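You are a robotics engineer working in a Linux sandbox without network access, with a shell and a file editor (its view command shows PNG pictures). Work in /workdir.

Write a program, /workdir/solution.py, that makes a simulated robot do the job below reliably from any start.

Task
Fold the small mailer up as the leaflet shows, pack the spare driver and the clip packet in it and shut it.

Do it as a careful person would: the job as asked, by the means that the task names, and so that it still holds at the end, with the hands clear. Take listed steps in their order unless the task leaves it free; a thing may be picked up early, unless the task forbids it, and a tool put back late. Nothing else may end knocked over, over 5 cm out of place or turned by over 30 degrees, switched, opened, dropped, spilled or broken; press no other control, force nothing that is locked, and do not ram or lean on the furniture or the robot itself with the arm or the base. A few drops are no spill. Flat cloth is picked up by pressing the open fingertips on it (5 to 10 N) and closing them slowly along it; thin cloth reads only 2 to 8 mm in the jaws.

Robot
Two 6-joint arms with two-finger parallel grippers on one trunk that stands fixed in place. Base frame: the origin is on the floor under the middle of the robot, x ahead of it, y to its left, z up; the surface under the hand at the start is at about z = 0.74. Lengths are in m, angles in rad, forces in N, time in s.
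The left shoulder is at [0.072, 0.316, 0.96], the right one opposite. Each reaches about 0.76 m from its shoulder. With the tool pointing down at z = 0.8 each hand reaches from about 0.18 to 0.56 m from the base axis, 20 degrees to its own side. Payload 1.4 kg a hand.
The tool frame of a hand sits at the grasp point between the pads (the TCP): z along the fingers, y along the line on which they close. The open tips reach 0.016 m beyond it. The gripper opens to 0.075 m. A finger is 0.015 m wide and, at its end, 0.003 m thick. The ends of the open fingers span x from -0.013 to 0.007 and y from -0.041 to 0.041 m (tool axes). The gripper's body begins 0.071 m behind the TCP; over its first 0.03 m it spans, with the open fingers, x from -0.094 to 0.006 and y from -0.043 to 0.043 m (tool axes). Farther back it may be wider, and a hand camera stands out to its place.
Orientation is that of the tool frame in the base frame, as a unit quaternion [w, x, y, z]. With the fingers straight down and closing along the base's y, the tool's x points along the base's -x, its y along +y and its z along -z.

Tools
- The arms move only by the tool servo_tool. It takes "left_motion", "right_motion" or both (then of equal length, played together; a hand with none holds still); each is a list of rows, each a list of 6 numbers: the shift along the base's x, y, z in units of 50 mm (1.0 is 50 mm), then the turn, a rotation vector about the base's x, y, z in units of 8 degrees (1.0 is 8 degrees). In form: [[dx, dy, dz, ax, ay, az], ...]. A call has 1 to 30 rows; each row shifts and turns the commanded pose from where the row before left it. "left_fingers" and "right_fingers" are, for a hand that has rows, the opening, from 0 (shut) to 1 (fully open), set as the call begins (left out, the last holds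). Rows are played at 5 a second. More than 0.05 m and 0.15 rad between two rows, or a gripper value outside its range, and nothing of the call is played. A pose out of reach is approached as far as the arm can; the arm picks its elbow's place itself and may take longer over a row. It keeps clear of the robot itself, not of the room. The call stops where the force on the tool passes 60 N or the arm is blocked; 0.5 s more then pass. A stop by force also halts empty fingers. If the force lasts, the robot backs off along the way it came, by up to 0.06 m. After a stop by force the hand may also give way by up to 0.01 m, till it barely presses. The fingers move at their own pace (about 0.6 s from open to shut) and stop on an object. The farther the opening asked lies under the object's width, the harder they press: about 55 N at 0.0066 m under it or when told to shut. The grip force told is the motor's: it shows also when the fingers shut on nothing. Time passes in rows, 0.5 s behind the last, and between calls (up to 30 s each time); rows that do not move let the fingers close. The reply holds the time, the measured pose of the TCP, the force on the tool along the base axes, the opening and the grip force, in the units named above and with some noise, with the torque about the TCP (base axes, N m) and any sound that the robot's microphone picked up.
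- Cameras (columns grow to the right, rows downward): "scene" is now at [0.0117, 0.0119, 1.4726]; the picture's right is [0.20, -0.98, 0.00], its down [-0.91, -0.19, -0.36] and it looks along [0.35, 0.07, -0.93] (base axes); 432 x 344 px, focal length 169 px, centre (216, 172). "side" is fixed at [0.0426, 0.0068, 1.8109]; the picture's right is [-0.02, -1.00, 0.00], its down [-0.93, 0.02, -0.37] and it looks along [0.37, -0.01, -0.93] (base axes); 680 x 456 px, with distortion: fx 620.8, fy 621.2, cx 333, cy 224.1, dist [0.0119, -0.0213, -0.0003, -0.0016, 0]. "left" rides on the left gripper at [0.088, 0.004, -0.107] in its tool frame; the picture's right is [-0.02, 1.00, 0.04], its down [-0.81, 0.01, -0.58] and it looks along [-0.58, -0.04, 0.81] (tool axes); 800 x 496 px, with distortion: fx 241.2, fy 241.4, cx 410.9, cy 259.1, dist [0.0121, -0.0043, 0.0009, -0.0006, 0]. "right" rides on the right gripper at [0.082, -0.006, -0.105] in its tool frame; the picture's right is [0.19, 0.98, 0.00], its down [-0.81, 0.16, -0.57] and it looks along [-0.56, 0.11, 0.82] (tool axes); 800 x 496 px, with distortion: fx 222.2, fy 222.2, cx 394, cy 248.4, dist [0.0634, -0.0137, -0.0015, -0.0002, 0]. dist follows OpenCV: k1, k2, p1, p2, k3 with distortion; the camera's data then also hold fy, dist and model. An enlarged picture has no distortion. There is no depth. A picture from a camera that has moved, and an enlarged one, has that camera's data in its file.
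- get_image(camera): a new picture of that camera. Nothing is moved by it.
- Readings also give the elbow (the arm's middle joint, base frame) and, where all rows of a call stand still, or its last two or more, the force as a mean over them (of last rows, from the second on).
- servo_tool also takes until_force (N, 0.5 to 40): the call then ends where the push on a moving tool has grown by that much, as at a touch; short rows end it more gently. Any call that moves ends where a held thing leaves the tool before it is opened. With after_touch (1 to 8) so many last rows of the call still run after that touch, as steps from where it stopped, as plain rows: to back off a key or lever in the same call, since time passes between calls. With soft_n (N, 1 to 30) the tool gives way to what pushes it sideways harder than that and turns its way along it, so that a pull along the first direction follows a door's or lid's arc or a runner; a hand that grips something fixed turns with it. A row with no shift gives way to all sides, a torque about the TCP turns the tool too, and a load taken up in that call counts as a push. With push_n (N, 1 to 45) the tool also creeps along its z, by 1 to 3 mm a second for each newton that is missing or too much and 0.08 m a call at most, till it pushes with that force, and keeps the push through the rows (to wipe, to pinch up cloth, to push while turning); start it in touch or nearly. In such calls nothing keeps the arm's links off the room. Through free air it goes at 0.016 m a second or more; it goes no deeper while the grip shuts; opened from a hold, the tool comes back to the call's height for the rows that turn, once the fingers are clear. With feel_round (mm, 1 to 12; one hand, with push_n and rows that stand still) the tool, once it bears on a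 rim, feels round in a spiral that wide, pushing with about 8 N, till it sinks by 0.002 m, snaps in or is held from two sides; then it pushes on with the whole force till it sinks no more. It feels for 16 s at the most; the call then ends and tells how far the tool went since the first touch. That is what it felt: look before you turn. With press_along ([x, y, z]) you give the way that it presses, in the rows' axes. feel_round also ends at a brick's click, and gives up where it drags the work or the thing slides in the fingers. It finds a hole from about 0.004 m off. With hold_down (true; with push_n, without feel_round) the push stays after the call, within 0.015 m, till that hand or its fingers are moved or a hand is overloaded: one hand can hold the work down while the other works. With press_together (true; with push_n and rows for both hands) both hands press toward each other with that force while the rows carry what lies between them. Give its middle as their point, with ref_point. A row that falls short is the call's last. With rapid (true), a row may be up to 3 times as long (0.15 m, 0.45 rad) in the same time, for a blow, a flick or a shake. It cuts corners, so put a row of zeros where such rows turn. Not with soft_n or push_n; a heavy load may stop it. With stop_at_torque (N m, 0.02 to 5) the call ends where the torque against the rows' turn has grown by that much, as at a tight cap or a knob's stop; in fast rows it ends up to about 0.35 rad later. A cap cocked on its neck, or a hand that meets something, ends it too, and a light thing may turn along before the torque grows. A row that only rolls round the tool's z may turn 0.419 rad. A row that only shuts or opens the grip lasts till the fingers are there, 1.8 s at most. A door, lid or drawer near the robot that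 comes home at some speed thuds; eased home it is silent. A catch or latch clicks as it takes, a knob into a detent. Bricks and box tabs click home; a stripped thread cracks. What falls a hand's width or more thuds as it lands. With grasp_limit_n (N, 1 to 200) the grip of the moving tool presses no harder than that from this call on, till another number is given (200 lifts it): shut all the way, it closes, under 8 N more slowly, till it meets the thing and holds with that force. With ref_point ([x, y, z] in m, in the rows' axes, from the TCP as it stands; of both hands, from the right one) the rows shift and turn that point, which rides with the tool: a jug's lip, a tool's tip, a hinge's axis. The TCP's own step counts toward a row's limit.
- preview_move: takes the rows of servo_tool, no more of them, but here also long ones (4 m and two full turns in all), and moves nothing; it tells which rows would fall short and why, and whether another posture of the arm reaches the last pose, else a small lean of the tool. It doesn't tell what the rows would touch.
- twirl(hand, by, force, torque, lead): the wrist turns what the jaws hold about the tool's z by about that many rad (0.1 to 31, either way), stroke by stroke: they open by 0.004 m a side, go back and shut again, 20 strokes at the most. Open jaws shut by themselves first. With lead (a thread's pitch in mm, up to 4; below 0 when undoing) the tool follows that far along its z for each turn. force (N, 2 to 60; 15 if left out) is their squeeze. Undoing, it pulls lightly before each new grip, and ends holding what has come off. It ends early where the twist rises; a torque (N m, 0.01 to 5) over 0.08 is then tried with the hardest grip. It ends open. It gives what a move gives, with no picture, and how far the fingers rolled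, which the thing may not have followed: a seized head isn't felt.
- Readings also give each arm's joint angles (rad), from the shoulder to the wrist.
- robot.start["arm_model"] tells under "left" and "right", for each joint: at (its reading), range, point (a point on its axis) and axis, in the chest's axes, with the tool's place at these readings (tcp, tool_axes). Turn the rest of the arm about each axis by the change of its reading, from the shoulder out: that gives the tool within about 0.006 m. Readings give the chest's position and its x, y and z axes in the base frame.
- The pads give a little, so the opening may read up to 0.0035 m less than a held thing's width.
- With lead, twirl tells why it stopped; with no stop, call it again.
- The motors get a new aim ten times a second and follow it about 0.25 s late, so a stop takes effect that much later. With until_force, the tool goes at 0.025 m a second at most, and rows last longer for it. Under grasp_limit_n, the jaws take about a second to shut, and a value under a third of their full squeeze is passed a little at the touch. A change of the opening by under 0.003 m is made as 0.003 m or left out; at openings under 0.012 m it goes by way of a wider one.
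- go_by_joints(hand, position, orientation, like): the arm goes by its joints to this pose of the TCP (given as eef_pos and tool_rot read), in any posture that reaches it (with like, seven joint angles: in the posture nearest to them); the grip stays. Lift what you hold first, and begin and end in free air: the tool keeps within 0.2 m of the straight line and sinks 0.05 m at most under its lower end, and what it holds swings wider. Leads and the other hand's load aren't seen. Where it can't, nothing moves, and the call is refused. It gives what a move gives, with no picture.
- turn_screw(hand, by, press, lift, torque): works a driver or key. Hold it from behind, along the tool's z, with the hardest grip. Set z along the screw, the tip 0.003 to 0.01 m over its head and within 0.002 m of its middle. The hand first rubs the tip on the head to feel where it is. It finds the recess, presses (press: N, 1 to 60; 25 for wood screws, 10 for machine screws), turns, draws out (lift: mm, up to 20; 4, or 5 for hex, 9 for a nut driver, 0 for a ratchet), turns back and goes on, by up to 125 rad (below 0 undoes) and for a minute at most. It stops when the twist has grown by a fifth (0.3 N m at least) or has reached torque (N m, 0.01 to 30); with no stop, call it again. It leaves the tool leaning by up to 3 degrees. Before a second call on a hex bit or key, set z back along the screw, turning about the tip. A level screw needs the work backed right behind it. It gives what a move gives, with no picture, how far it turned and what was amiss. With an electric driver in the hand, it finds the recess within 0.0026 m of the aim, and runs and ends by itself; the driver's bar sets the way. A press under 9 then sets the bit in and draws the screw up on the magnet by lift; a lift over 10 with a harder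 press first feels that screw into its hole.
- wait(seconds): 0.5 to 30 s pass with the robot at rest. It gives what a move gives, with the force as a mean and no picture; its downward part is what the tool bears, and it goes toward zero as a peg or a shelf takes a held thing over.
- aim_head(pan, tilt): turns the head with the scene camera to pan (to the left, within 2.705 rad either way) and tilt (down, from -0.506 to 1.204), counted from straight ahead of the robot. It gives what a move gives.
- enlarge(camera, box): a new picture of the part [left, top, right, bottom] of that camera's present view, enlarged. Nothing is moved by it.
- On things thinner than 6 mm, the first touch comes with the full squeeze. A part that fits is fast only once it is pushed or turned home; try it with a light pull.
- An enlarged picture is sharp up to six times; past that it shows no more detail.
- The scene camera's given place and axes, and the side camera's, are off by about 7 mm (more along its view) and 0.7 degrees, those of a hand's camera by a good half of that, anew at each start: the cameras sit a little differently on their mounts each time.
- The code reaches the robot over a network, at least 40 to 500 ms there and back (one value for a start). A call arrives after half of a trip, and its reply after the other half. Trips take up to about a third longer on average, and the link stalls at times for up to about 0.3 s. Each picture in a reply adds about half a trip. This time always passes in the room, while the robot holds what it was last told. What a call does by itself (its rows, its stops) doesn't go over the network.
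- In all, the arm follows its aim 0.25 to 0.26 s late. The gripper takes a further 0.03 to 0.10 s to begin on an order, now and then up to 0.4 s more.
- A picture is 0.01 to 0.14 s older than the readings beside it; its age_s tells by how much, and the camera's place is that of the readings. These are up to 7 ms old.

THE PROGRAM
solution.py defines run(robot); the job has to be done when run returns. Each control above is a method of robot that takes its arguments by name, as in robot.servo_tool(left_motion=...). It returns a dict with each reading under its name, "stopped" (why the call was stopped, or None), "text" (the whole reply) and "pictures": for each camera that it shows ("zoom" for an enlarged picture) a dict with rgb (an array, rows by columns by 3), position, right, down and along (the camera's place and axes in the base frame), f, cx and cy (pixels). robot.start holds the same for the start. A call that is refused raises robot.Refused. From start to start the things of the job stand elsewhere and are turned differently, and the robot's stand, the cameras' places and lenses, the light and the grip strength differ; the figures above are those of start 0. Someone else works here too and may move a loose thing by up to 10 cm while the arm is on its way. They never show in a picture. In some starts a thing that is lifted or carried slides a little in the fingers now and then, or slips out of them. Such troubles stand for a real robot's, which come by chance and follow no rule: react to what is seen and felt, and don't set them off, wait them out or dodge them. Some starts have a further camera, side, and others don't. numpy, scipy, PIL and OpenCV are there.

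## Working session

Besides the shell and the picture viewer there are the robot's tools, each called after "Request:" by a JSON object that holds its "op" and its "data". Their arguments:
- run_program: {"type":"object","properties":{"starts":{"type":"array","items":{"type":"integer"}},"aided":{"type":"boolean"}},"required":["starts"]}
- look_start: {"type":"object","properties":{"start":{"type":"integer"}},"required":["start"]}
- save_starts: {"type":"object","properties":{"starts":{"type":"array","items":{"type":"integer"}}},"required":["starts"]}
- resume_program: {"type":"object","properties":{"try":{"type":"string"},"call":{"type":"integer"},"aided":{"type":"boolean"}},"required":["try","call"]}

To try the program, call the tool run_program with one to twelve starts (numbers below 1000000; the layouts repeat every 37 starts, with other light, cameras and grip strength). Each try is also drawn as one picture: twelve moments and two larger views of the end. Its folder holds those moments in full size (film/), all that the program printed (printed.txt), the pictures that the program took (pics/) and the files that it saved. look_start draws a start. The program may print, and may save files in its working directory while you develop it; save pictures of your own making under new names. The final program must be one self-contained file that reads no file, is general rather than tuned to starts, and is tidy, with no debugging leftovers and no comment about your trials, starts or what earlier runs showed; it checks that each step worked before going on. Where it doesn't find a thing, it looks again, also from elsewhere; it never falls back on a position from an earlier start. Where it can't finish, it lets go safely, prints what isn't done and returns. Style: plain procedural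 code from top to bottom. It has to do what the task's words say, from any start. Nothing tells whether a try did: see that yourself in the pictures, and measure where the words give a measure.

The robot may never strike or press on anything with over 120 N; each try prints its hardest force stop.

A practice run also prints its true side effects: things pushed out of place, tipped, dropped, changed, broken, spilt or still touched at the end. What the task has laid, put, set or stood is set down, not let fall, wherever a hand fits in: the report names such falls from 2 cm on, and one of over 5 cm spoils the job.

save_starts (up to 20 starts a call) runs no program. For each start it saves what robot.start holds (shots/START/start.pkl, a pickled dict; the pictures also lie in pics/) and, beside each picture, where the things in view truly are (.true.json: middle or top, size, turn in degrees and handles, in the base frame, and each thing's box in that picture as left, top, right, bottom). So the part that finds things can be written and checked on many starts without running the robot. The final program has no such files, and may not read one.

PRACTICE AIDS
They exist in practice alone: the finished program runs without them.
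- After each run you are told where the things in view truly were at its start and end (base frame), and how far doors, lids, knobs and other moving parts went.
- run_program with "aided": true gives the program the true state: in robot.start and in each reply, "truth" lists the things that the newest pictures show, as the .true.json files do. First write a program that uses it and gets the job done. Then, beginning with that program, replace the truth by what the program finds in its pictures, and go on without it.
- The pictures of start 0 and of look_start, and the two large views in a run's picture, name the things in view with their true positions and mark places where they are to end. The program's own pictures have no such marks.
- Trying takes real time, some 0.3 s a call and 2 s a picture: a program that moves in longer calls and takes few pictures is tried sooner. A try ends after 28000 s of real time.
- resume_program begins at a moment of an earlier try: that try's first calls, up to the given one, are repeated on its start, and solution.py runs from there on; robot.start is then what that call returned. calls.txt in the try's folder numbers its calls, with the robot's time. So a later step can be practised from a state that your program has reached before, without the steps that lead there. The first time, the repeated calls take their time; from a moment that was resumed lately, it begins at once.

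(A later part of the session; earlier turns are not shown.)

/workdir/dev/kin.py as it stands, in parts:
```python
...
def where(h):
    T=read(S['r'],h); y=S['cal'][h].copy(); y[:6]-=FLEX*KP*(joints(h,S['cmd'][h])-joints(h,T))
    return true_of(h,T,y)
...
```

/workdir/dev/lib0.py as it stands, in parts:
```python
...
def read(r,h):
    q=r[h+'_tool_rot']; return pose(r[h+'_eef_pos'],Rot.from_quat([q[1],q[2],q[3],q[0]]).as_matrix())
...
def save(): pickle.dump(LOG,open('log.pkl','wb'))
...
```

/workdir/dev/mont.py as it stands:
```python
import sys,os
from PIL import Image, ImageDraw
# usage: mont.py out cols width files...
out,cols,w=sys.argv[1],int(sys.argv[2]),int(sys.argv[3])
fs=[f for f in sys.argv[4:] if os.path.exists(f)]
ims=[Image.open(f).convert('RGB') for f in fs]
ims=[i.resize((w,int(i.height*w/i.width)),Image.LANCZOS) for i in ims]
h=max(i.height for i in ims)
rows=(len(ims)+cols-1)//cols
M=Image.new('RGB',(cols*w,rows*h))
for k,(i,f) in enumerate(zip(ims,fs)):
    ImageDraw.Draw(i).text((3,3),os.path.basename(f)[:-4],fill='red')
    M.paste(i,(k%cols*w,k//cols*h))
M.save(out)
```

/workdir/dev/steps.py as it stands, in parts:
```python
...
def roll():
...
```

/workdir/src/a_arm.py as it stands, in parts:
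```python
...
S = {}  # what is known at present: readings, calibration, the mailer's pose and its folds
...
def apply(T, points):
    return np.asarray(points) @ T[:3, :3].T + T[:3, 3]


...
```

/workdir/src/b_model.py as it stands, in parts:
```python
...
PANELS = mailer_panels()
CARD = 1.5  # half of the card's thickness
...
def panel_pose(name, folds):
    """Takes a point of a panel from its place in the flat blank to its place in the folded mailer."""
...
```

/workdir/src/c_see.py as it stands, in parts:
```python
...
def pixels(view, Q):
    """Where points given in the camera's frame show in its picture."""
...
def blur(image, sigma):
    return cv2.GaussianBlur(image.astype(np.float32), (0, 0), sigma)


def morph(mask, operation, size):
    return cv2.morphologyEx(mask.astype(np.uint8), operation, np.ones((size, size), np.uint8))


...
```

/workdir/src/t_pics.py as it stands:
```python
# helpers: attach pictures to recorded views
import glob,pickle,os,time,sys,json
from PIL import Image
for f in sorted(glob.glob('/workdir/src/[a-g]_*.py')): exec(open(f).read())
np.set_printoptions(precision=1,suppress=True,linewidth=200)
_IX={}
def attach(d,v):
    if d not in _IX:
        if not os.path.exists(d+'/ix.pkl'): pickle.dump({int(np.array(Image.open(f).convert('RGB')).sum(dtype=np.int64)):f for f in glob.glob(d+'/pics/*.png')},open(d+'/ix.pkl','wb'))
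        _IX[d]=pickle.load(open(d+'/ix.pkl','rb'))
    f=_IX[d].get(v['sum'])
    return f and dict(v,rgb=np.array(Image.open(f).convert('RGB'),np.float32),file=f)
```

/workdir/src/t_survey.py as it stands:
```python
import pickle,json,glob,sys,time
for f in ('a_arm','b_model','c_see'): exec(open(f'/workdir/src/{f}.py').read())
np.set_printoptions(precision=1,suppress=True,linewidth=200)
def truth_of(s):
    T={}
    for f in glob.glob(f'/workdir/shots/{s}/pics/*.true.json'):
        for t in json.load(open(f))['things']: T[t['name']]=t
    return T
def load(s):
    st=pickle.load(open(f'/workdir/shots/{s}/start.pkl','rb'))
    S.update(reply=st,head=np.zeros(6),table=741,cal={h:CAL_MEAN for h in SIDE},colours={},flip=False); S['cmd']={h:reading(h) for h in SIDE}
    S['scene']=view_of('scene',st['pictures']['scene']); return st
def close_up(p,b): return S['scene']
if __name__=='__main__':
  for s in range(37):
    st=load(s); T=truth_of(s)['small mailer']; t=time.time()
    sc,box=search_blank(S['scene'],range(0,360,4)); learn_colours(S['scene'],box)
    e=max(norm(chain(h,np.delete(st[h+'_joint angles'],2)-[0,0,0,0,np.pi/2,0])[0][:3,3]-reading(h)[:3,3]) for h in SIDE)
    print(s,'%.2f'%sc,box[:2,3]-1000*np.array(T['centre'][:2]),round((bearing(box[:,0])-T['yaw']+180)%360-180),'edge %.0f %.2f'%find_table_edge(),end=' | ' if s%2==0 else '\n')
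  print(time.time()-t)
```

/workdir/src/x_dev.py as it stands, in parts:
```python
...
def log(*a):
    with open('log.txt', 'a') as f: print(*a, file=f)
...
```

```bash
cd /workdir; cat src/e_items.py; cat src/t_dry.py; cat src/t_park.py src/t_lay.py
```

```text
# ---------------------------------------------------------------- the driver and the packet

DRIVER, PACKET = 'spare driver', 'clip packet'
SIZES = {DRIVER: (76, 36, 18), PACKET: (70, 45, 16)}  # roughly, and without the driver's blue terminals
UPRIGHT_GRIPS = [at([0, 0, -CARD], camera) for camera in (0, 180)]


def working_place(yaw):
    """Where the mailer is folded: lid to one side for the first two walls, then lid away from the robot."""
    a, b = S['edge']
    return frame([np.clip(a + 75 + 60 * abs(b), 410, 458), -70 * cos(yaw), S['table']], rz=yaw)


def tints(view, points):
    """The colours at these points, as logarithms of their ratios to the table's colour."""
    return np.log((colours_at(view, points) + 4) / (S['colours'][view['camera']][0] + 4))


def spot_item(name, view, area):
    """Look for an item in a part of a picture. Notes its pose and tells whether it was found."""
    height, cell = SIZES[name][2], 1.5
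    top, foot = (tints(view, map_points(area, cell, z - CARD)) for z in (height, 3))
    if name == PACKET:
        mask = np.all([morph(t[..., 1] - t[..., 2] > .8, cv2.MORPH_CLOSE, 5) for t in (top, foot)], 0)
    else:
        light, grey = np.clip(128 + 100 * top.mean(2), 0, 255), np.ptp(top, axis=2) < .3
        ground = np.where(grey & (light > 80), light, np.median(np.r_[128, light[grey & (light > 80)]]))
        mask = morph(grey & (light - 19 > cv2.medianBlur(ground.astype(np.uint8), 81)), cv2.MORPH_CLOSE, 7)
    found = []
    for contour in cv2.findContours(morph(mask, cv2.MORPH_OPEN, 7), cv2.RETR_EXTERNAL, cv2.CHAIN_APPROX_NONE)[0]:
        middle, sides, yaw = cv2.minAreaRect((contour[:, 0, ::-1] * cell + [area[0], area[2]]).astype(np.float32))
        item = frame([*middle, S['table']], rz=yaw + 90 * (sides[0] < sides[1]))
        misfit = abs(np.log((np.sort(sides)[::-1] + cell) / SIZES[name][:2])).max()
        ends = tints(view, apply(item, [[(s * (max(sides) / 2 + d), 0, 7) for d in range(1, 12)] for s in (-1, 1)]))
        if misfit < .35 and (name == PACKET or np.mean(ends[..., 2] - ends[..., 0] > .3) > .15):
            found.append((misfit, item))
    if found:
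        S['items'][name] = min(found, key=lambda one: one[0])[1]
    return bool(found)


def around(item):
    x, y, _ = item[:3, 3]
    return x - 160, x + 160, y - 160, y + 160


def find_item(name):
    """Look for an item where it was last seen, then all over the table, then with the hands' cameras."""
    near = S['edge'][0]
    areas = [(near - 80, near + 440, y - 260, y + 260) for y in (-390, 390, 0)]
    areas = [around(S['items'][name])] + areas if name in S['items'] else areas
    stand_by(WIDE, 180)
    for area in areas:
        corners = [(x, y, S['table']) for x, y in product(area[:2], area[2:])]
        if spot_item(name, close_up(corners, 0), area):
            return
    for place in ((330, 340, 170), (330, 520, 220), (450, 250, 260)):
        stand_by(place)
        if any(spot_item(name, photo(h), (near - 80, near + 440, -650, 650)) for h in SIDE):
            return
    raise RuntimeError(f'the {name} was not found')


def hovering(way):
    return pose([-40 * way[0, 2], -40 * way[1, 2], 75]) @ way


def fits(h, way):
    """Whether a hand can take a pose and rise from it, with room to spare toward the robot's body."""
    parts = apply(way, [(85, 0, -115), (-70, 40, -85), (-70, -40, -85), (-44, 0, -166)])
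    room = norm(np.maximum(abs(parts) - [150, 400, 850], 0), axis=1).min()
    return room > 55 and all(margin(h, T) > .06 for T in (way, pose([10, 0, 35]) @ way, hovering(way)))


def handy_grip(item):
    """The hand and the upright grip with which an item is best taken for packing, or None."""
    h = L if item[1, 3] > 0 else R
    grip = max(UPRIGHT_GRIPS, key=lambda grip: margin(h, item @ grip))
    return (h, grip) if fits(h, item @ grip) else None


def take(h, name, grip):
    """Look at an item from just above, and close the jaws on it."""
    before = S['items'][name]
    go({h: swing_to(h, hovering(before @ grip))}, {h: 75}, grip=200, step=40, still=2)
    seen = spot_item(name, photo(h), around(before))
    change = inv(before) @ S['items'][name]
    if not seen or norm(change[:3, 3]) > 35 or abs(change[1, 0]) > .3:
        raise InterruptedError(f'the {name} has been moved')
    way = S['items'][name] @ frame(rz=180 * (change[0, 0] < 0)) @ grip
    go({h: raised(way, 25)}, still=1)
    way = pose(shortfall(h, raised(way, 25))) @ way
    go({h: [way, pressed(way, 2)]}, step=10, still=1)
    height = -shortfall(h, way)[2]
    if height > 10:
        raise InterruptedError(f'a finger has come down on the {name}')
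    close_jaws(h, raised(way, height + 2), 12)
    carry(h, raised(way, 30), 12)


def carry(h, path, step=25):
    go({h: path}, step=step)
    if gap(h) < 12:
        raise InterruptedError('the jaws are empty')


def put_down(h, way, above):
    """Lower the held item until it bears, open just enough and draw the fingers out."""
    carry(h, [drawn(way, 20), pressed(way, 1.5)], 10)
    go({h: way}, {h: gap(h) + 7}, grip=200, still=3)
    go({h: [drawn(way, 20), above]}, step=14)


def needed_room():
    """The cells of the table's map that the blank and the hands will sweep over."""
    points = map_points()
    needed = (abs(points[..., 1]) < 300) & (points[..., 0] < working_place(0)[0, 3] + 280)
    if not S['folds']['back']:
        shift = turning_place() - apply(S['box'], MIDDLE)
        needed |= np.any([footprint(pose(t * shift) @ S['box']) for t in np.linspace(0, 1, 12)], 0)
    return needed


def distance_from(cells):
    return GRID * cv2.distanceTransform(1 - cells.astype(np.uint8), cv2.DIST_L2, 5)


def is_parked(name):
    x, y, _ = S['items'][name][:3, 3]
    room = sample(distance_from(needed_room()), np.array([[y - AREA[2], x - AREA[0]]]) / GRID)
    return room[0] > 45 and handy_grip(S['items'][name]) is not None


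def parking_spots(name):
    """For each hand, the best poses in which an item would be out of the way and handy."""
    points = map_points()
    room = distance_from(needed_room())
    table = distance_from(1 - morph(table_mask(colours_at(photo('scene'), points)), cv2.MORPH_CLOSE, 21))
    free = (room > 56) & (table > 35) & (behind_edge(points) > 55) & (behind_edge(points) < 330)
    for other, item in S['items'].items():
        free &= (other == name) | (norm(points - item[:3, 3], axis=2) > 115)
    cost = norm(points - S['items'][name][:3, 3], axis=2) - 3 * np.minimum([room, table, behind_edge(points)], 75).sum(0)
    spots = {}
    for h, s in SIDE.items():
        near = (free & (np.hypot(points[..., 0] - 60, points[..., 1] - 300 * s) < 480) & (points[..., 1] * s > 0))[::5, ::3]
        best = points[::5, ::3][near][cost[::5, ::3][near].argsort()[:60]]
        poses = (frame(p, rz=yaw) for p, yaw in product(best, range(0, 360, 30)))
        spots[h] = [T for T in poses if handy_grip(pose([12, 0, 0]) @ T) and handy_grip(pose([-12, 0, 0]) @ T)]
    return spots


def park(name):
    """Move an item to where it is out of the way and handy, with the plainest grip that reaches both places."""
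    item, spots = S['items'][name], parking_spots(name)
    options = product((0, -12, 12), (0, -10, 10, -20, 20), range(-50, 51, 10), (0, -7, 7, -14, 14))
    for along, skew, lean, tilt in sorted(options, key=lambda option: np.abs(option) @ [2, 2, 1, 4]):
        for h, camera in product(SIDE, (0, 180)):
            grip = at([along, 0, 25 * sin(abs(tilt)) + 6 * sin(abs(lean)) - CARD], camera + skew, lean, tilt)
            spot = next((T for T in spots[h] if fits(h, T @ grip)), None) if fits(h, item @ grip) else None
            if spot is not None:
                take(h, name, grip)
                carry(h, swing_to(h, raised(spot @ grip, 30)))
                S['items'][name] = spot
                put_down(h, spot @ grip, hovering(spot @ grip))
                return
    raise RuntimeError(f'the {name} is out of reach')


def pack(name):
    """Lay an item along the back of the box, the packet on the driver. The hand tilts to get past the lid."""
    h, grip = handy_grip(S['items'][name])
    S['flip'] = h == R
    take(h, name, grip)
    half = (gap(h) + 1) / 2
    height, tilt = (CARD, 23) if name == DRIVER else (SIZES[DRIVER][2], 16)
    way = frame([0, 22 - half, height], rx=tilt) @ at([0, half, 0], 180)
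    over = at([0, -12, 100], 180, -5, -22)
    carry(h, swing_to(h, placed(pose([-230, -10, 0]) @ over)))
    carry(h, placed(over))
    S['items'][name] = S['box'] @ pose([0, 22, 0])
    put_down(h, pose(shortfall(h, placed(over)) * [1, 1, 0]) @ placed(way), placed(over))
    act(L, pose([-150, -10, 20]) @ over)


def is_packed(name):
    x, y, _ = apply(inv(S['box']), S['items'][name][:3, 3])
    return abs(x) < 66 and abs(y) < 42


# ---------------------------------------------------------------- bringing the blank to its place

# Pairs of places on the blank's outline between which two fingertips can hold it: x, y and the outward bearing.
CLASPS = [[(0, -103, 270), (0, 263, 90)]] + [
    [(137 * s, -58, 270 + 45 * s), (x * s, y, 90 + turn * s)] for s in (-1, 1) for x, y, turn in ((-137, 58, 45), (-80, 209, 55))]


def turning_place():
    return np.array([np.interp(S['edge'][0], [180, 250, 350], [395, 445, 480]), 0, S['table']])


def clasp_blank(poses):
    """How the hands can hold the blank by its edges while it goes through these poses: for each hand, the
    waypoints beside the edge, pushing up to it and holding it, in the mailer's frame."""
    def across(clasp):
        return abs(bearing(poses[3][:2, :2] @ np.subtract(*clasp)[:2]) - 90)

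    for clasp in np.roll(sorted(CLASPS + [c[::-1] for c in CLASPS], key=across)[:3], -S['try'], 0):
        axis, ways = bearing(np.subtract(*clasp)), {}
        for ((h, s), (x, y, out)), lean in product(zip(SIDE.items(), clasp), (0, 10, -10, 20, 30, 40)):
            way = pressed(frame([x, y, -CARD], rz=axis - 90) @ at([0, 0, 6 * sin(abs(lean))], 180, -lean, 12 * s), 4)
            beside = pose([18 * cos(out), 18 * sin(out), 0]) @ way
            if h not in ways and all(behind_edge((T @ beside)[:3, 5]) > 22 and fits(h, T @ way) for T in poses):
                ways[h] = np.array([beside] + [loaded(way, [-s * push * cos(axis), -s * push * sin(axis), -down])
                                               for push, down in ((3, 4), (5.5, 4), (2.5, 3))])
        if len(ways) == 2:
            return ways
    return None


def slide_blank(shift, turn):
    """Set a fingertip of each hand on the table beside the flat blank, and slide it between them."""
    middle = apply(S['box'], MIDDLE)
    for share in (1, .5, .25):
        poses = [frame(middle + t * shift, rz=t * turn) @ pose(-middle) @ S['box'] for t in np.linspace(0, share, 7)]
        ways = clasp_blank(poses)
        if ways:
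            break
    else:
        raise RuntimeError('the flat mailer is out of reach')
    go({h: swing_to(h, poses[0] @ raised(ways[h][0], 35)) for h in SIDE}, {L: 0, R: 0}, step=40)
    go({h: poses[0] @ [raised(ways[h][0], 8), ways[h][0]] for h in SIDE}, step=12)
    ways = {h: pose([0, 0, -shortfall(h, poses[0] @ way[0])[2]]) @ way for h, way in ways.items()}
    go({h: poses[0] @ ways[h][1:] for h in SIDE}, step=10, still=1)
    ways = {h: inv(poses[0]) @ pose(-shortfall(h, poses[0] @ way[3])) @ poses[0] @ way for h, way in ways.items()}
    travel = {h: ((poses[1] - poses[0]) @ way[3])[:3, 5] for h, way in ways.items()}
    friction = {h: 1.4 * travel[h] / (norm(travel[h]) + .5) for h in SIDE}
    for T in poses[1:] + poses[-1:]:
        goals = {h: T @ way[3] for h, way in ways.items()}
        go({h: loaded(goal, goal[:3, 4] + friction[h]) for h, goal in goals.items()}, step=14)
        for h, goal in goals.items():
            friction[h] += shortfall(h, goal) * [.08, .08, 0]
            friction[h] *= min(1, 5 / (norm(friction[h]) + .01))
    go({h: poses[-1] @ [pressed(way[3], 2), raised(way[0], 8), raised(way[0], 35)] for h, way in ways.items()}, step=15)


def slide_to(goal, yaw, tolerance):
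    """Bring the blank's middle to the goal and turn it to yaw, if given. After a poor stroke, hold it elsewhere."""
    S['try'], expected = 0, np.inf
    for stroke in range(12):
        shift = (goal - apply(S['box'], MIDDLE)) * [1, 1, 0]
        turn = 0 if yaw is None else bearing((inv(S['box']) @ frame(rz=yaw))[:, 0])
        size = norm([*shift, 2.5 * turn])
        if size < tolerance + stroke:
            return
        share = min(1, 130 / size)
        S['try'], expected = S['try'] + int(size > expected), size * (1 - share / 2)
        perform(lambda: slide_blank(shift * share, turn * share))
        find_blank()
    raise RuntimeError("the flat mailer doesn't follow the fingers")
# dry run of the folds: python3 t_dry.py edge_a yaw
import sys,os; os.chdir('/tmp'); DRY=True
exec(open('/workdir/solution.py').read())
def log(*a): pass
def balls(h,T,gap,rail=38):
    q=joints(h,T); _,P,A=chain(h,q); g=gap/2
    B=[(0,s*(g+1),10,6) for s in (-1,1)]+[(-6,s*(g+3),-8,11) for s in (-1,1)]+[(x,s*(g+7),-30,12) for s in (-1,1) for x in (-5,-28)]+[(x,s*(g+10),-55,16) for s in (-1,1) for x in (-10,-35,-60)]
    B=np.array(B+[(x,y,-85,24) for x in (-15,-44,-73) for y in (-rail,0,rail)]+[(-44,0,z,32) for z in (-110,-135,-166)]+[(20,0,-110,16),(50,0,-115,16),(85,0,-115,18)])
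    return np.r_[apply(T,B[:,:3]),[P[4]-35*A[4],P[4]-68*A[4],P[3],(P[3]+P[4])/2]+[P[3]+(P[2]-P[3])*t for t in (.2,.4,.6,.8,1)]],np.r_[B[:,3],35,36,40,35,[35]*4,45]
def pdist(Q,O):
    d=np.roll(O,-1,0)-O; v=Q[:,None,:2]-O; t=np.clip((v*d).sum(2)/(d*d).sum(1),0,1)
    cr=d[:,0]*v[...,1]-d[:,1]*v[...,0]; inside=(cr>=0).all(1)|(cr<=0).all(1)
    return np.hypot(norm(v-t[...,None]*d,axis=2).min(1)*~inside,Q[:,2])-1.5
FP=np.array([(x,y,17.5-t) for t in np.arange(0,72,3.) for x in (6,-t*.46,-6-.93*t) for y in (0,np.interp(t,[0,28,70],[2.5,7,24]))])
def clearance(h,W,g,A):
    Bi=inv(S['box']); C,r=balls(h,W,g,26); F=apply(Bi@W,np.r_[(FP+[0,g/2,0]),(FP+[0,g/2,0])*[1,-1,1]])
    X=np.r_[F,apply(Bi,C[14:])]; r=np.r_[np.zeros(len(F)),r[14:]]; out=[((X[:,2]-r).min()+8,'table')]
    low=apply(S['box'],X)[X[:,2]-r<24]
    if len(low): ZONE.append((abs(low[:,1]).max(),low[:,0].max()-working_place(0)[0,3],D['step']))
    for k,p in PANELS.items():
        T=panel_pose(k,A)
        if T[2,2]<.999 or abs(T[2,3])>1: out.append(((pdist(apply(inv(T),X),p[3])-r).min(),k))
    return min(out)
def arm_gap(P):
    (A,a),(B,b)=[balls(h,P[h],D['jaws'][h]) for h in SIDE]; return (norm(A[:,None]-B,axis=2)-a[:,None]-b).min()
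NOM={}; ZONE=[]
def check(paths):
    who_=caller(); W={h:np.reshape(p,(-1,4,6)) for h,p in paths.items()}; bad={}
    def note(k,v,lim):
        if v<min(lim,bad.get(k,1e9)): bad[k]=round(v)
    for i in range(max(map(len,W.values()))):
        now={h:w[min(i,len(w)-1)] for h,w in W.items()}
        for h,w in now.items():
            C=command(h,w); note('REACH '+h,100*min(margin(h,C),margin(h,w)),2); c,r=balls(h,C,D['jaws'][h]); note('LEAD',-norm(C[:3,3]-w[:3,3]),-125)
            note('BODY '+h,(np.hypot(np.maximum(c[:,0]-150,0),np.maximum(c[:,2]-850,0))-r).min(),20); note('CMD',arm_gap({**NOM,h:C}),-5)
        for t in (.2,.4,.6,.8,1):
            P={h:pose(NOM[h][:3,3]*(1-t)+t*w[:3,3],rot(t*rotvec(w[:3,:3]@NOM[h][:3,:3].T))@NOM[h][:3,:3]) for h,w in now.items()}
            note('ARMS',arm_gap({**NOM,**P}),0)
            for h in P:
                after=who_.startswith(('stand_by','ease_off')); d,k=clearance(h,P[h],D['jaws'][h],S['folds'] if after else D['before'])
                if after or who_.startswith(('approach','hold_down','pack','put_down','grip_lid','carry_m')): note(f'HIT {h} {k}',d,-2.5)
        NOM.update({h:w[:,:4] for h,w in now.items()})
    if bad: print(D['step'],who_,bad)
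class Fake:
    Refused=KeyError
    def __getattr__(s,n):
        def f(**k):
            r={'text':'clock','stopped':None,'clock':0}
            for h in SIDE:
                T=S['cmd'][h]; r[h+'_eef_pos']=T[:3,3]/1000; r[h+'_tool_rot']=np.roll(Rotation.from_matrix(T[:3,:3]).as_quat(),1); r[h+'_finger_gap']=max(D['jaws'][h],3)/1000
            return r
        return f
S.update(robot=Fake(),clicks=0,flip=False,table=741,cal=dict.fromkeys(SIDE,CAL_MEAN),trims=dict.fromkeys(SIDE,0),items={},folds=dict.fromkeys(PANELS,0),changed=[],locked={L,R},edge=(float(sys.argv[1]),0))
S['box']=working_place(float(sys.argv[2])); NOM.update({h:at([330,340*s,911],125*s)[:,:4] for h,s in SIDE.items()}); S['cmd']=dict(NOM); wait(1); STOP=99
fold_box()
def take(h,name,grip):
    NOM[h]=S['cmd'][h]=raised(S['items'][name]@grip,30)[:,:4]; D['jaws'][h]=SIZES[name][1]; wait(1)
for n,y in ((DRIVER,370),(PACKET,-370)): S['items'][n]=frame([420,y,741],rz=90); perform(lambda:pack(n))
shut_box(); print(D['n'],max(ZONE),max(ZONE,key=lambda z:z[1]))
exec(open('/workdir/src/t_lay.py').read()); import sys
END=pickle.load(open('/workdir/src/ends.pkl','rb')); END[24]=100; END[27]=-80
photo=colours_at=lambda *a:None
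def table_mask(top):
    a,b=S['edge']; return abs(apply(inv(frame([a,0,741],rz=-np.degrees(np.arctan(b)))),map_points())[...,1]-END[s])<600
def take(h,name,grip): out.append(f'{h[0]}{np.degrees(np.arccos(-grip[2,2])):.0f}')
carry=put_down=swing_to=go=lambda *a,**k:0
shortfall=lambda *a:np.zeros(3)
perform=lambda f:f()
find_blank=lambda:0
_cp=clasp_blank
def clasp_blank(poses):
    p=_cp(poses)
    if p: S['box']=poses[-1]; out.append('s%.0f'%np.degrees(np.arcsin(p[L][0][2,0]*-1)))
    return p
rng=np.random.default_rng(int(sys.argv[1])) if len(sys.argv)>1 else None
for s in range(37):
    use(s); out=[s]
    if rng:
        for n in SIZES: a=rng.uniform(0,360); S['items'][n]=pose([80*cos(a),80*sin(a),0])@S['items'][n]
    try:
        for n in list(SIZES)*2:
            if not is_parked(n): park(n)
        if not rng: place_blank()
    except RuntimeError as e: out.append(f'FAIL {e} {S["items"][n][:2,3]} {bearing(S["items"][n][:,0]):.0f} {apply(S["box"],MIDDLE)} {bearing(S["box"][:,0]):.0f}')
    if not rng or 'FAIL' in str(out): print(*out,end=' | ')
# layouts cache: LAY[s] = (box, edge, items)
import glob,pickle,os,time
for f in sorted(glob.glob('/workdir/src/[a-g]_*.py')): exec(open(f).read())
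np.set_printoptions(precision=1,suppress=True,linewidth=200)
if not os.path.exists('/workdir/src/lay.pkl'):
    src=open('/workdir/src/t_survey.py').read(); exec(src[:src.index('if __name__')]); LAY={}
    for s in range(37):
        st=load(s); T=truth_of(s); sc,S['box']=search_blank(S['scene'],range(0,360,4)); learn_colours(S['scene'],S['box'])
        LAY[s]=(S['box'],find_table_edge(),{n:frame([*(1000*np.array(T[n]['centre'][:2])),741],rz=T[n]['yaw']) for n in SIZES})
    pickle.dump(LAY,open('/workdir/src/lay.pkl','wb'))
LAY=pickle.load(open('/workdir/src/lay.pkl','rb'))
S.update(table=741,cal={h:CAL_MEAN for h in SIDE},flip=False,folds=dict.fromkeys(PANELS,0))
def use(s): S['box'],S['edge'],it=LAY[s]; S['items']=dict(it)
```

```bash
cd /workdir; cat > src/t_show.py <<'E'
exec(open('/workdir/src/t_pics.py').read())
d='/workdir/runs/'+sys.argv[1]; LK=pickle.load(open(d+'/looks.pkl','rb'))
for i,r in enumerate(LK):
    vs=[attach(d,v) for v in r['views']]
    print(i,r['step'],[v and (os.path.basename(v['file']),v['rgb'].shape[:2],round(v['f'])) for v in vs][:1],end=' | ')
E
python3 src/t_show.py 079_start14
```

```text
0 start_tuck [('166_zoom.png', (344, 432), 630)] | 1 start_back_wall [('185_zoom.png', (344, 432), 627)] | 2 fold_back_wall [('212_zoom.png', (344, 432), 600)] | 3 start_front_wall [('231_zoom.png', (344, 432), 598)] | 4 fold_front_wall [('259_zoom.png', (344, 432), 598)] | 5 <lambda> [('271_zoom.png', (344, 432), 712)] | 6 start_side [('289_zoom.png', (344, 432), 709)] | 7 start_side [('308_zoom.png', (344, 432), 709)] | 8 fold_ears [('332_zoom.png', (344, 432), 709)] | 9 fold_ears [('355_zoom.png', (344, 432), 709)] | 10 raise_side [('374_zoom.png', (344, 432), 743)] | 11 crease_side [('387_zoom.png', (344, 432), 800)] | 12 straighten_walls [('403_zoom.png',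 (344, 432), 800)] | 13 roll_side [('433_zoom.png', (344, 432), 832)] | 14 raise_side [('451_zoom.png', (344, 432), 867)] | 15 crease_side [('464_zoom.png', (344, 432), 956)] | 16 roll_side [('496_zoom.png', (344, 432), 980)] | 17 <lambda> [('516_zoom.png', (344, 432), 990)] | 18 <lambda> [('539_zoom.png', (344, 432), 990)] | 19 fold_tuck [('565_zoom.png', (344, 432), 1005)] | 20 fold_wings [('609_zoom.png', (344, 432), 1076)] | 21 shut_lid [('626_zoom.png', (344, 432), 1088)] | 
```

```bash
cd /workdir/runs/079_start14/pics; python3 ../../../dev/mont.py /workdir/v/a.png 4 432 166_zoom.png 185_zoom.png 212_zoom.png 231_zoom.png 259_zoom.png 308_zoom.png 355_zoom.png 374_zoom.png 387_zoom.png 433_zoom.png 565_zoom.png 609_zoom.png
```

```text
(no output)
```

View /workdir/v/a.png

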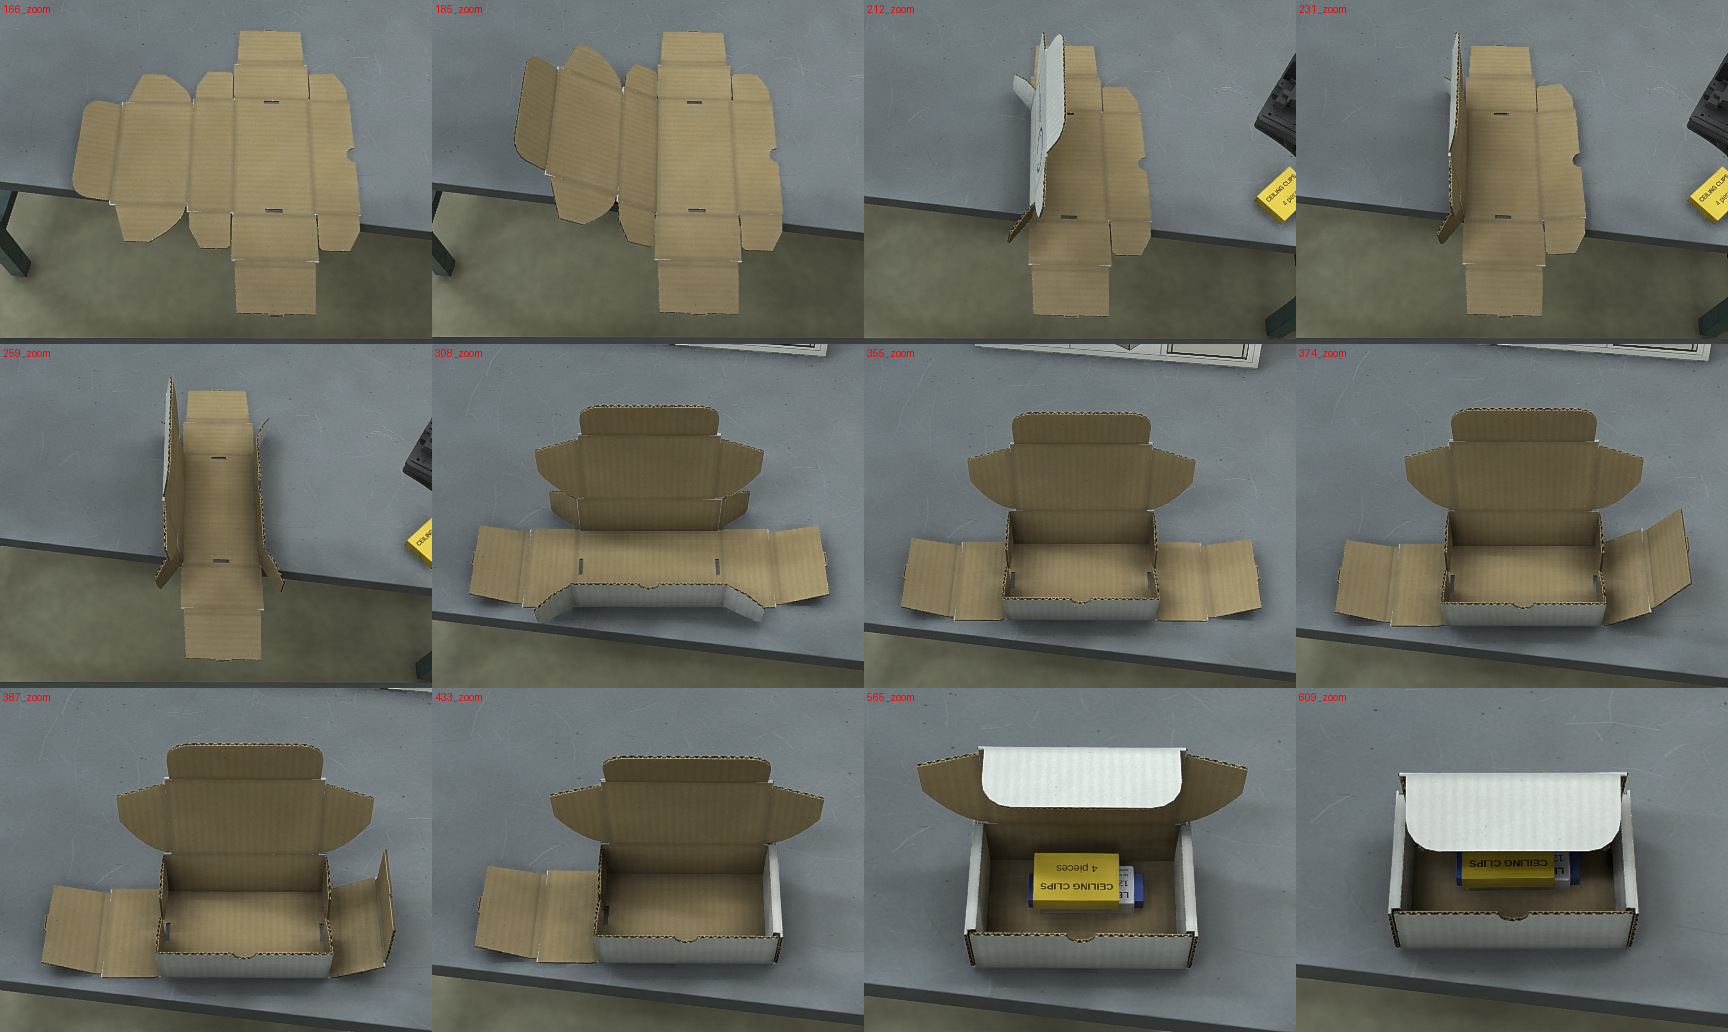

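```bash
cd /workdir/runs/079_start14/pics; ls | grep -E '^(16[5-9]|23[1-4]|35[5-8]|38[7-9]|6(09|1[01]))' | grep png | tr '\n' ' '; python3 ../../../dev/mont.py /workdir/v/a.png 3 480 167_left.png 233_right.png 356_left.png 389_right.png 610_left.png 611_right.png
```

```text
166_zoom.png 167_left.png 168_right.png 231_zoom.png 232_left.png 233_right.png 355_zoom.png 356_left.png 357_right.png 387_zoom.png 388_left.png 389_right.png 609_zoom.png 610_left.png 611_right.png 
```

View /workdir/v/a.png

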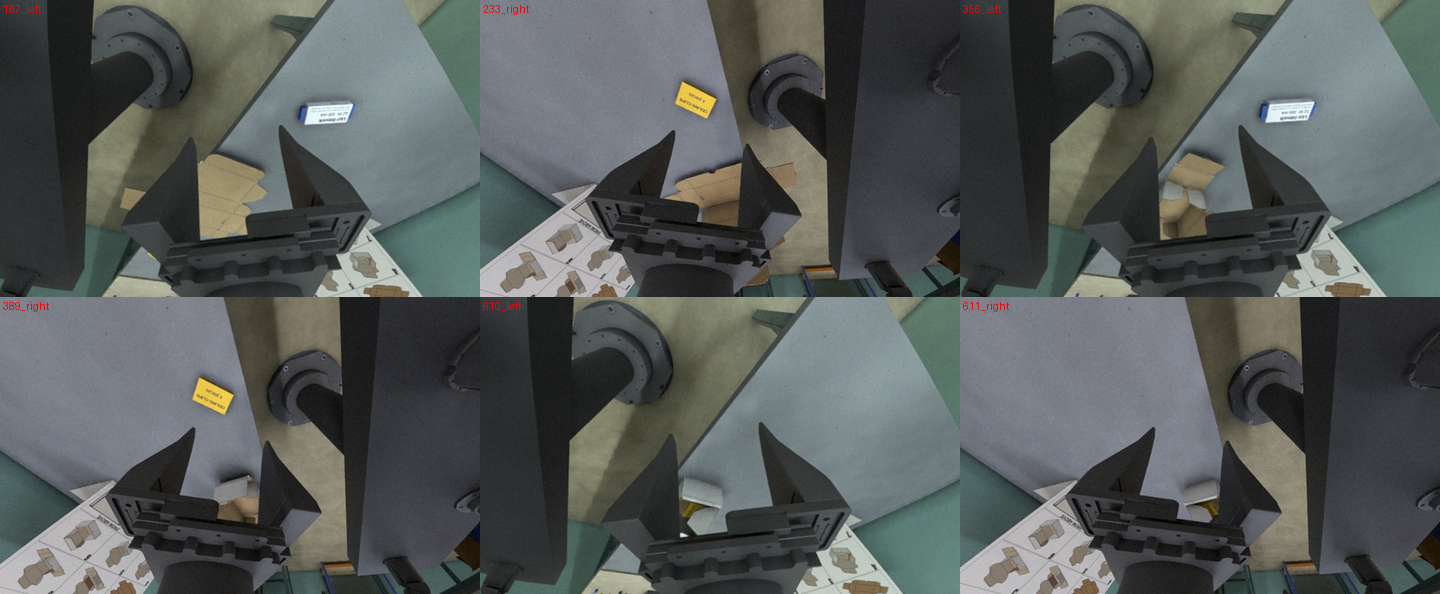

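```bash
cd /workdir
cat > src/t_data.py <<'E'
# looks with pictures: DATA = list of (run, index, rec, view)
exec(open('/workdir/src/t_pics.py').read())
def looks(*pats):
    out=[]
    for p in pats:
        for f in sorted(glob.glob(f'/workdir/runs/{p}/looks.pkl')):
            d=os.path.dirname(f)
            for i,r in enumerate(pickle.load(open(f,'rb'))):
                vs=[v for v in r['views'] if v['camera']=='scene']
                v=vs and attach(d,vs[-1])
                if v: out.append((os.path.basename(d),i,r,v))
    return out
E
cat > /tmp/f1.py <<'E'
exec(open('/workdir/src/t_data.py').read())
def solid(corners):
    along=np.roll(corners,-1,0)-corners; n=np.c_[along[:,1],-along[:,0]]; n*=np.sign(((corners-corners.mean(0))*n).sum(1))[:,None]/norm(n,axis=1)[:,None]
    return np.r_[[[0,0,1,-CARD],[0,0,-1,-CARD]],np.c_[n,0*n[:,0],-(n*corners).sum(1)]], np.array([(x,y,z) for x,y in corners for z in (-CARD,CARD)])
SOL={k:solid(p[3]) for k,p in PANELS.items()}
def cast(view,box,folds):
    H,W=view['rgb'].shape[:2]; v,u=np.mgrid[:H,:W]; rays=np.array([(u+.5-view['cx'])/view['f'],(v+.5-view['cy'])/view['f'],1+0*u],np.float32)
    depth=np.full((H,W),1e9,np.float32); kind=np.full((H,W),3); up=np.zeros((H,W))
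    for k,(pl,c) in SOL.items():
        P=box@panel_pose(k,folds); T=view['base']@P; uv=pixels(view,apply(T,c)); a,b=np.maximum(uv.min(0),0).astype(int),np.maximum(uv.max(0)+2,0).astype(int); w=np.s_[a[1]:b[1],a[0]:b[0]]
        p=(pl@inv(T)).astype(np.float32); sp=np.tensordot(p[:,:3],rays[:,w[0],w[1]],1); t=-p[:,3,None,None]/sp
        en=np.where(sp<0,t,0); near=en.max(0); hit=near<np.minimum(np.where(sp>0,t,1e9).min(0),depth[w]); face=en[:,hit].argmax(0)
        depth[w][hit]=near[hit]; kind[w][hit]=np.minimum(face,2); up[w][hit]=(pl@inv(P))[face,2]
    return kind,up
if __name__=='__main__':
    DATA=looks('07[2-9]*','08*'); print(len(DATA))
    from collections import defaultdict
    acc=defaultdict(list)
    for run,i,r,v in DATA:
        S.update(r['S']); t=time.time(); kind,up=cast(v,r['B'],r['A']); dt=time.time()-t
        tab,card=r['S']['colours']['scene']; c=np.log((v['rgb']+4)/(tab+4)); f=np.dstack([c[...,0]-c[...,1],c[...,1]-c[...,2],c.mean(2)])
        for nm,m in dict(brownup=(kind==0)&(up>.8),brownv=(kind==0)&(up<.3),whiteup=(kind==1)&(up>.8),whitev=(kind==1)&(up<.2),cut=kind==2).items():
            m=m if nm=='cut' else morph(m,cv2.MORPH_ERODE,5)>0
            acc[run.split('_')[1],nm].append(f[m])
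        bg=morph(kind==3,cv2.MORPH_ERODE,7)>0; acc[run.split('_')[1],'floor'].append(f[bg&(f[...,1]>.2)&(f[...,1]<.6)]); acc[run.split('_')[1],'table'].append(f[bg&(f[...,1]<.1)])
    print(dt); np.set_printoptions(precision=2)
    for k,v in acc.items():
        v=np.concatenate(v)
        if len(v): print(k,np.median(v,0),(np.percentile(v,84,0)-np.percentile(v,16,0))/2)
E
python3 /tmp/f1.py
```

```text
Traceback (most recent call last):
  File "/tmp/f1.py", line 5, in <module>
    SOL={k:solid(p[3]) for k,p in PANELS.items()}
           ~~~~~^^^^^^
  File "/tmp/f1.py", line 3, in solid
    along=np.roll(corners,-1,0)-corners; n=np.c_[along[:,1],-along[:,0]]; n*=np.sign(((corners-corners.mean(0))*n).sum(1))[:,None]/norm(n,axis=1)[:,None]
                                                                          ^^^^^^^^^^^^^^^^^^^^^^^^^^^^^^^^^^^^^^^^^^^^^^^^^^^^^^^^^^^^^^^^^^^^^^^^^^^^^^^
numpy._core._exceptions._UFuncOutputCastingError: Cannot cast ufunc 'multiply' output from dtype('float64') to dtype('int64') with casting rule 'same_kind'
```

```bash
cd /workdir; sed -i 's/n=np.c_\[along\[:,1\],-along\[:,0\]\];/n=np.c_[along[:,1],-along[:,0]]*1.;/' /tmp/f1.py; python3 /tmp/f1.py
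```

```text
209
0.00907754898071289
('start1', 'brownup') [ 0.21  0.44 -0.13] [0.02 0.03 0.19]
('start1', 'brownv') [ 0.22  0.51 -0.97] [0.03 0.05 0.11]
('start1', 'whitev') [0.03 0.07 0.21] [0.01 0.02 0.15]
('start1', 'cut') [ 0.17  0.31 -0.49] [0.13 0.22 0.86]
('start1', 'floor') [ 0.06  0.28 -0.44] [0.02 0.04 0.15]
('start1', 'table') [ 0.    0.   -0.05] [0.02 0.02 0.27]
('start2', 'brownup') [0.18 0.34 0.03] [0.01 0.01 0.13]
('start2', 'brownv') [ 0.2   0.35 -0.34] [0.1  0.17 0.34]
('start2', 'whitev') [0.03 0.09 0.1 ] [0.01 0.01 0.06]
('start2', 'cut') [ 0.13  0.25 -0.31] [0.05 0.1  0.35]
('start2', 'floor') [ 0.08  0.26 -0.26] [0.02 0.03 0.29]
('start2', 'table') [-0.    0.   -0.03] [0.01 0.01 0.29]
('start22', 'brownup') [ 0.27  0.24 -0.16] [0.01 0.02 0.2 ]
('start22', 'brownv') [ 0.27  0.27 -0.57] [0.02 0.02 0.12]
('start22', 'whiteup') [0.06 0.03 0.45] [0.01 0.01 0.1 ]
('start22', 'whitev') [ 0.04  0.04 -0.27] [0.02 0.01 0.12]
('start22', 'cut') [ 0.2   0.18 -0.46] [0.12 0.17 0.75]
('start22', 'floor') [ 0.1   0.27 -0.76] [0.02 0.02 0.09]
('start22', 'table') [ 0.   0.  -0.1] [0.02 0.01 0.15]
('start25', 'brownup') [ 0.27  0.27 -0.19] [0.02 0.03 0.27]
('start25', 'brownv') [ 0.29  0.3  -0.61] [0.03 0.04 0.11]
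('start25', 'whiteup') [0.06 0.05 0.49] [0.01 0.01 0.11]
('start25', 'whitev') [ 0.05  0.06 -0.18] [0.02 0.02 0.11]
('start25', 'cut') [ 0.2   0.21 -0.39] [0.12 0.14 0.59]
('start25', 'floor') [ 0.13  0.3  -0.52] [0.03 0.04 0.12]
('start25', 'table') [0.   0.01 0.04] [0.02 0.02 0.09]
('start3', 'brownup') [ 0.24  0.34 -0.32] [0.01 0.02 0.18]
('start3', 'whitev') [0.04 0.05 0.11] [0.01 0.01 0.1 ]
('start3', 'cut') [ 0.18  0.25 -0.6 ] [0.08 0.17 0.71]
('start3', 'floor') [ 0.12  0.3  -0.5 ] [0.02 0.03 0.13]
('start3', 'table') [ 0.   -0.   -0.04] [0.02 0.01 0.17]
('start14', 'brownup') [ 0.17  0.31 -0.08] [0.01 0.02 0.27]
('start14', 'brownv') [ 0.18  0.36 -0.51] [0.01 0.02 0.13]
('start14', 'whiteup') [0.04 0.05 0.55] [0.   0.   0.08]
('start14', 'whitev') [ 0.03  0.07 -0.2 ] [0.01 0.01 0.12]
('start14', 'cut') [ 0.13  0.23 -0.34] [0.06 0.14 0.56]
('start14', 'floor') [ 0.06  0.22 -0.41] [0.01 0.02 0.14]
('start14', 'table') [ 0.    0.   -0.02] [0.01 0.01 0.1 ]
('start9', 'brownup') [ 0.21  0.39 -0.31] [0.02 0.05 0.48]
('start9', 'brownv') [ 0.22  0.42 -0.43] [0.02 0.03 0.17]
('start9', 'whiteup') [0.03 0.07 0.51] [0.01 0.01 0.07]
('start9', 'whitev') [ 0.02  0.08 -0.09] [0.01 0.02 0.16]
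('start9', 'cut') [ 0.13  0.21 -0.39] [0.12 0.31 0.94]
('start9', 'floor') [ 0.02  0.49 -0.27] [0.02 0.11 0.4 ]
('start9', 'table') [ 0.01 -0.   -0.07] [0.01 0.01 0.09]
```

```bash
cd /workdir; cat > /tmp/f2.py <<'E'
__name__='x'; exec(open('/tmp/f1.py').read())
def features(view):
    tab,card=S['colours']['scene']; c=np.log((view['rgb']+4)/(tab+4)); cc=np.log((card+4)/(tab+4))
    brown=np.clip((blur(c[...,0]-c[...,1],.6)/(cc[0]-cc[1])-.35)/.45,0,1)
    white=np.clip((c[...,2]-.15)/.2,0,1)*(1-brown)
    g=np.log(view['rgb'].mean(2)+15); k=np.ones((3,3),np.uint8)
    pits=cv2.morphologyEx(g,cv2.MORPH_BLACKHAT,np.ones((5,5),np.uint8))
    return np.dstack([brown,white,np.clip(blur(np.clip(pits-.15,0,.5),1)*5,0,1)])
DATA=looks('07[2-9]*','08*'); rows=[]
pick=[x for x in DATA if (x[0],x[1]) in (('079_start9',4),('079_start9',9),('077_start22',20),('072_start25',2),('073_start25',0))][:4]
for run,i,r,v in pick:
    S.update(r['S']); kind,up=cast(v,r['B'],r['A']); print(run,i,r['step'],v['rgb'].shape,v['f'])
    rows.append(np.vstack([cv2.resize(x.astype(np.float32),(432,344)) for x in (v['rgb'],255*features(v),255*np.eye(4)[kind][...,:3])]))
Image.fromarray(np.hstack(rows).astype(np.uint8)).save('/workdir/v/a.png')
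E
python3 /tmp/f2.py
```

```text
072_start25 2 fold_back_wall (344, 432, 3) 622.6
073_start25 0 fold_ears (344, 432, 3) 730.2
077_start22 20 <lambda> (344, 432, 3) 955.8
079_start9 4 fold_front_wall (344, 432, 3) 595.1
```

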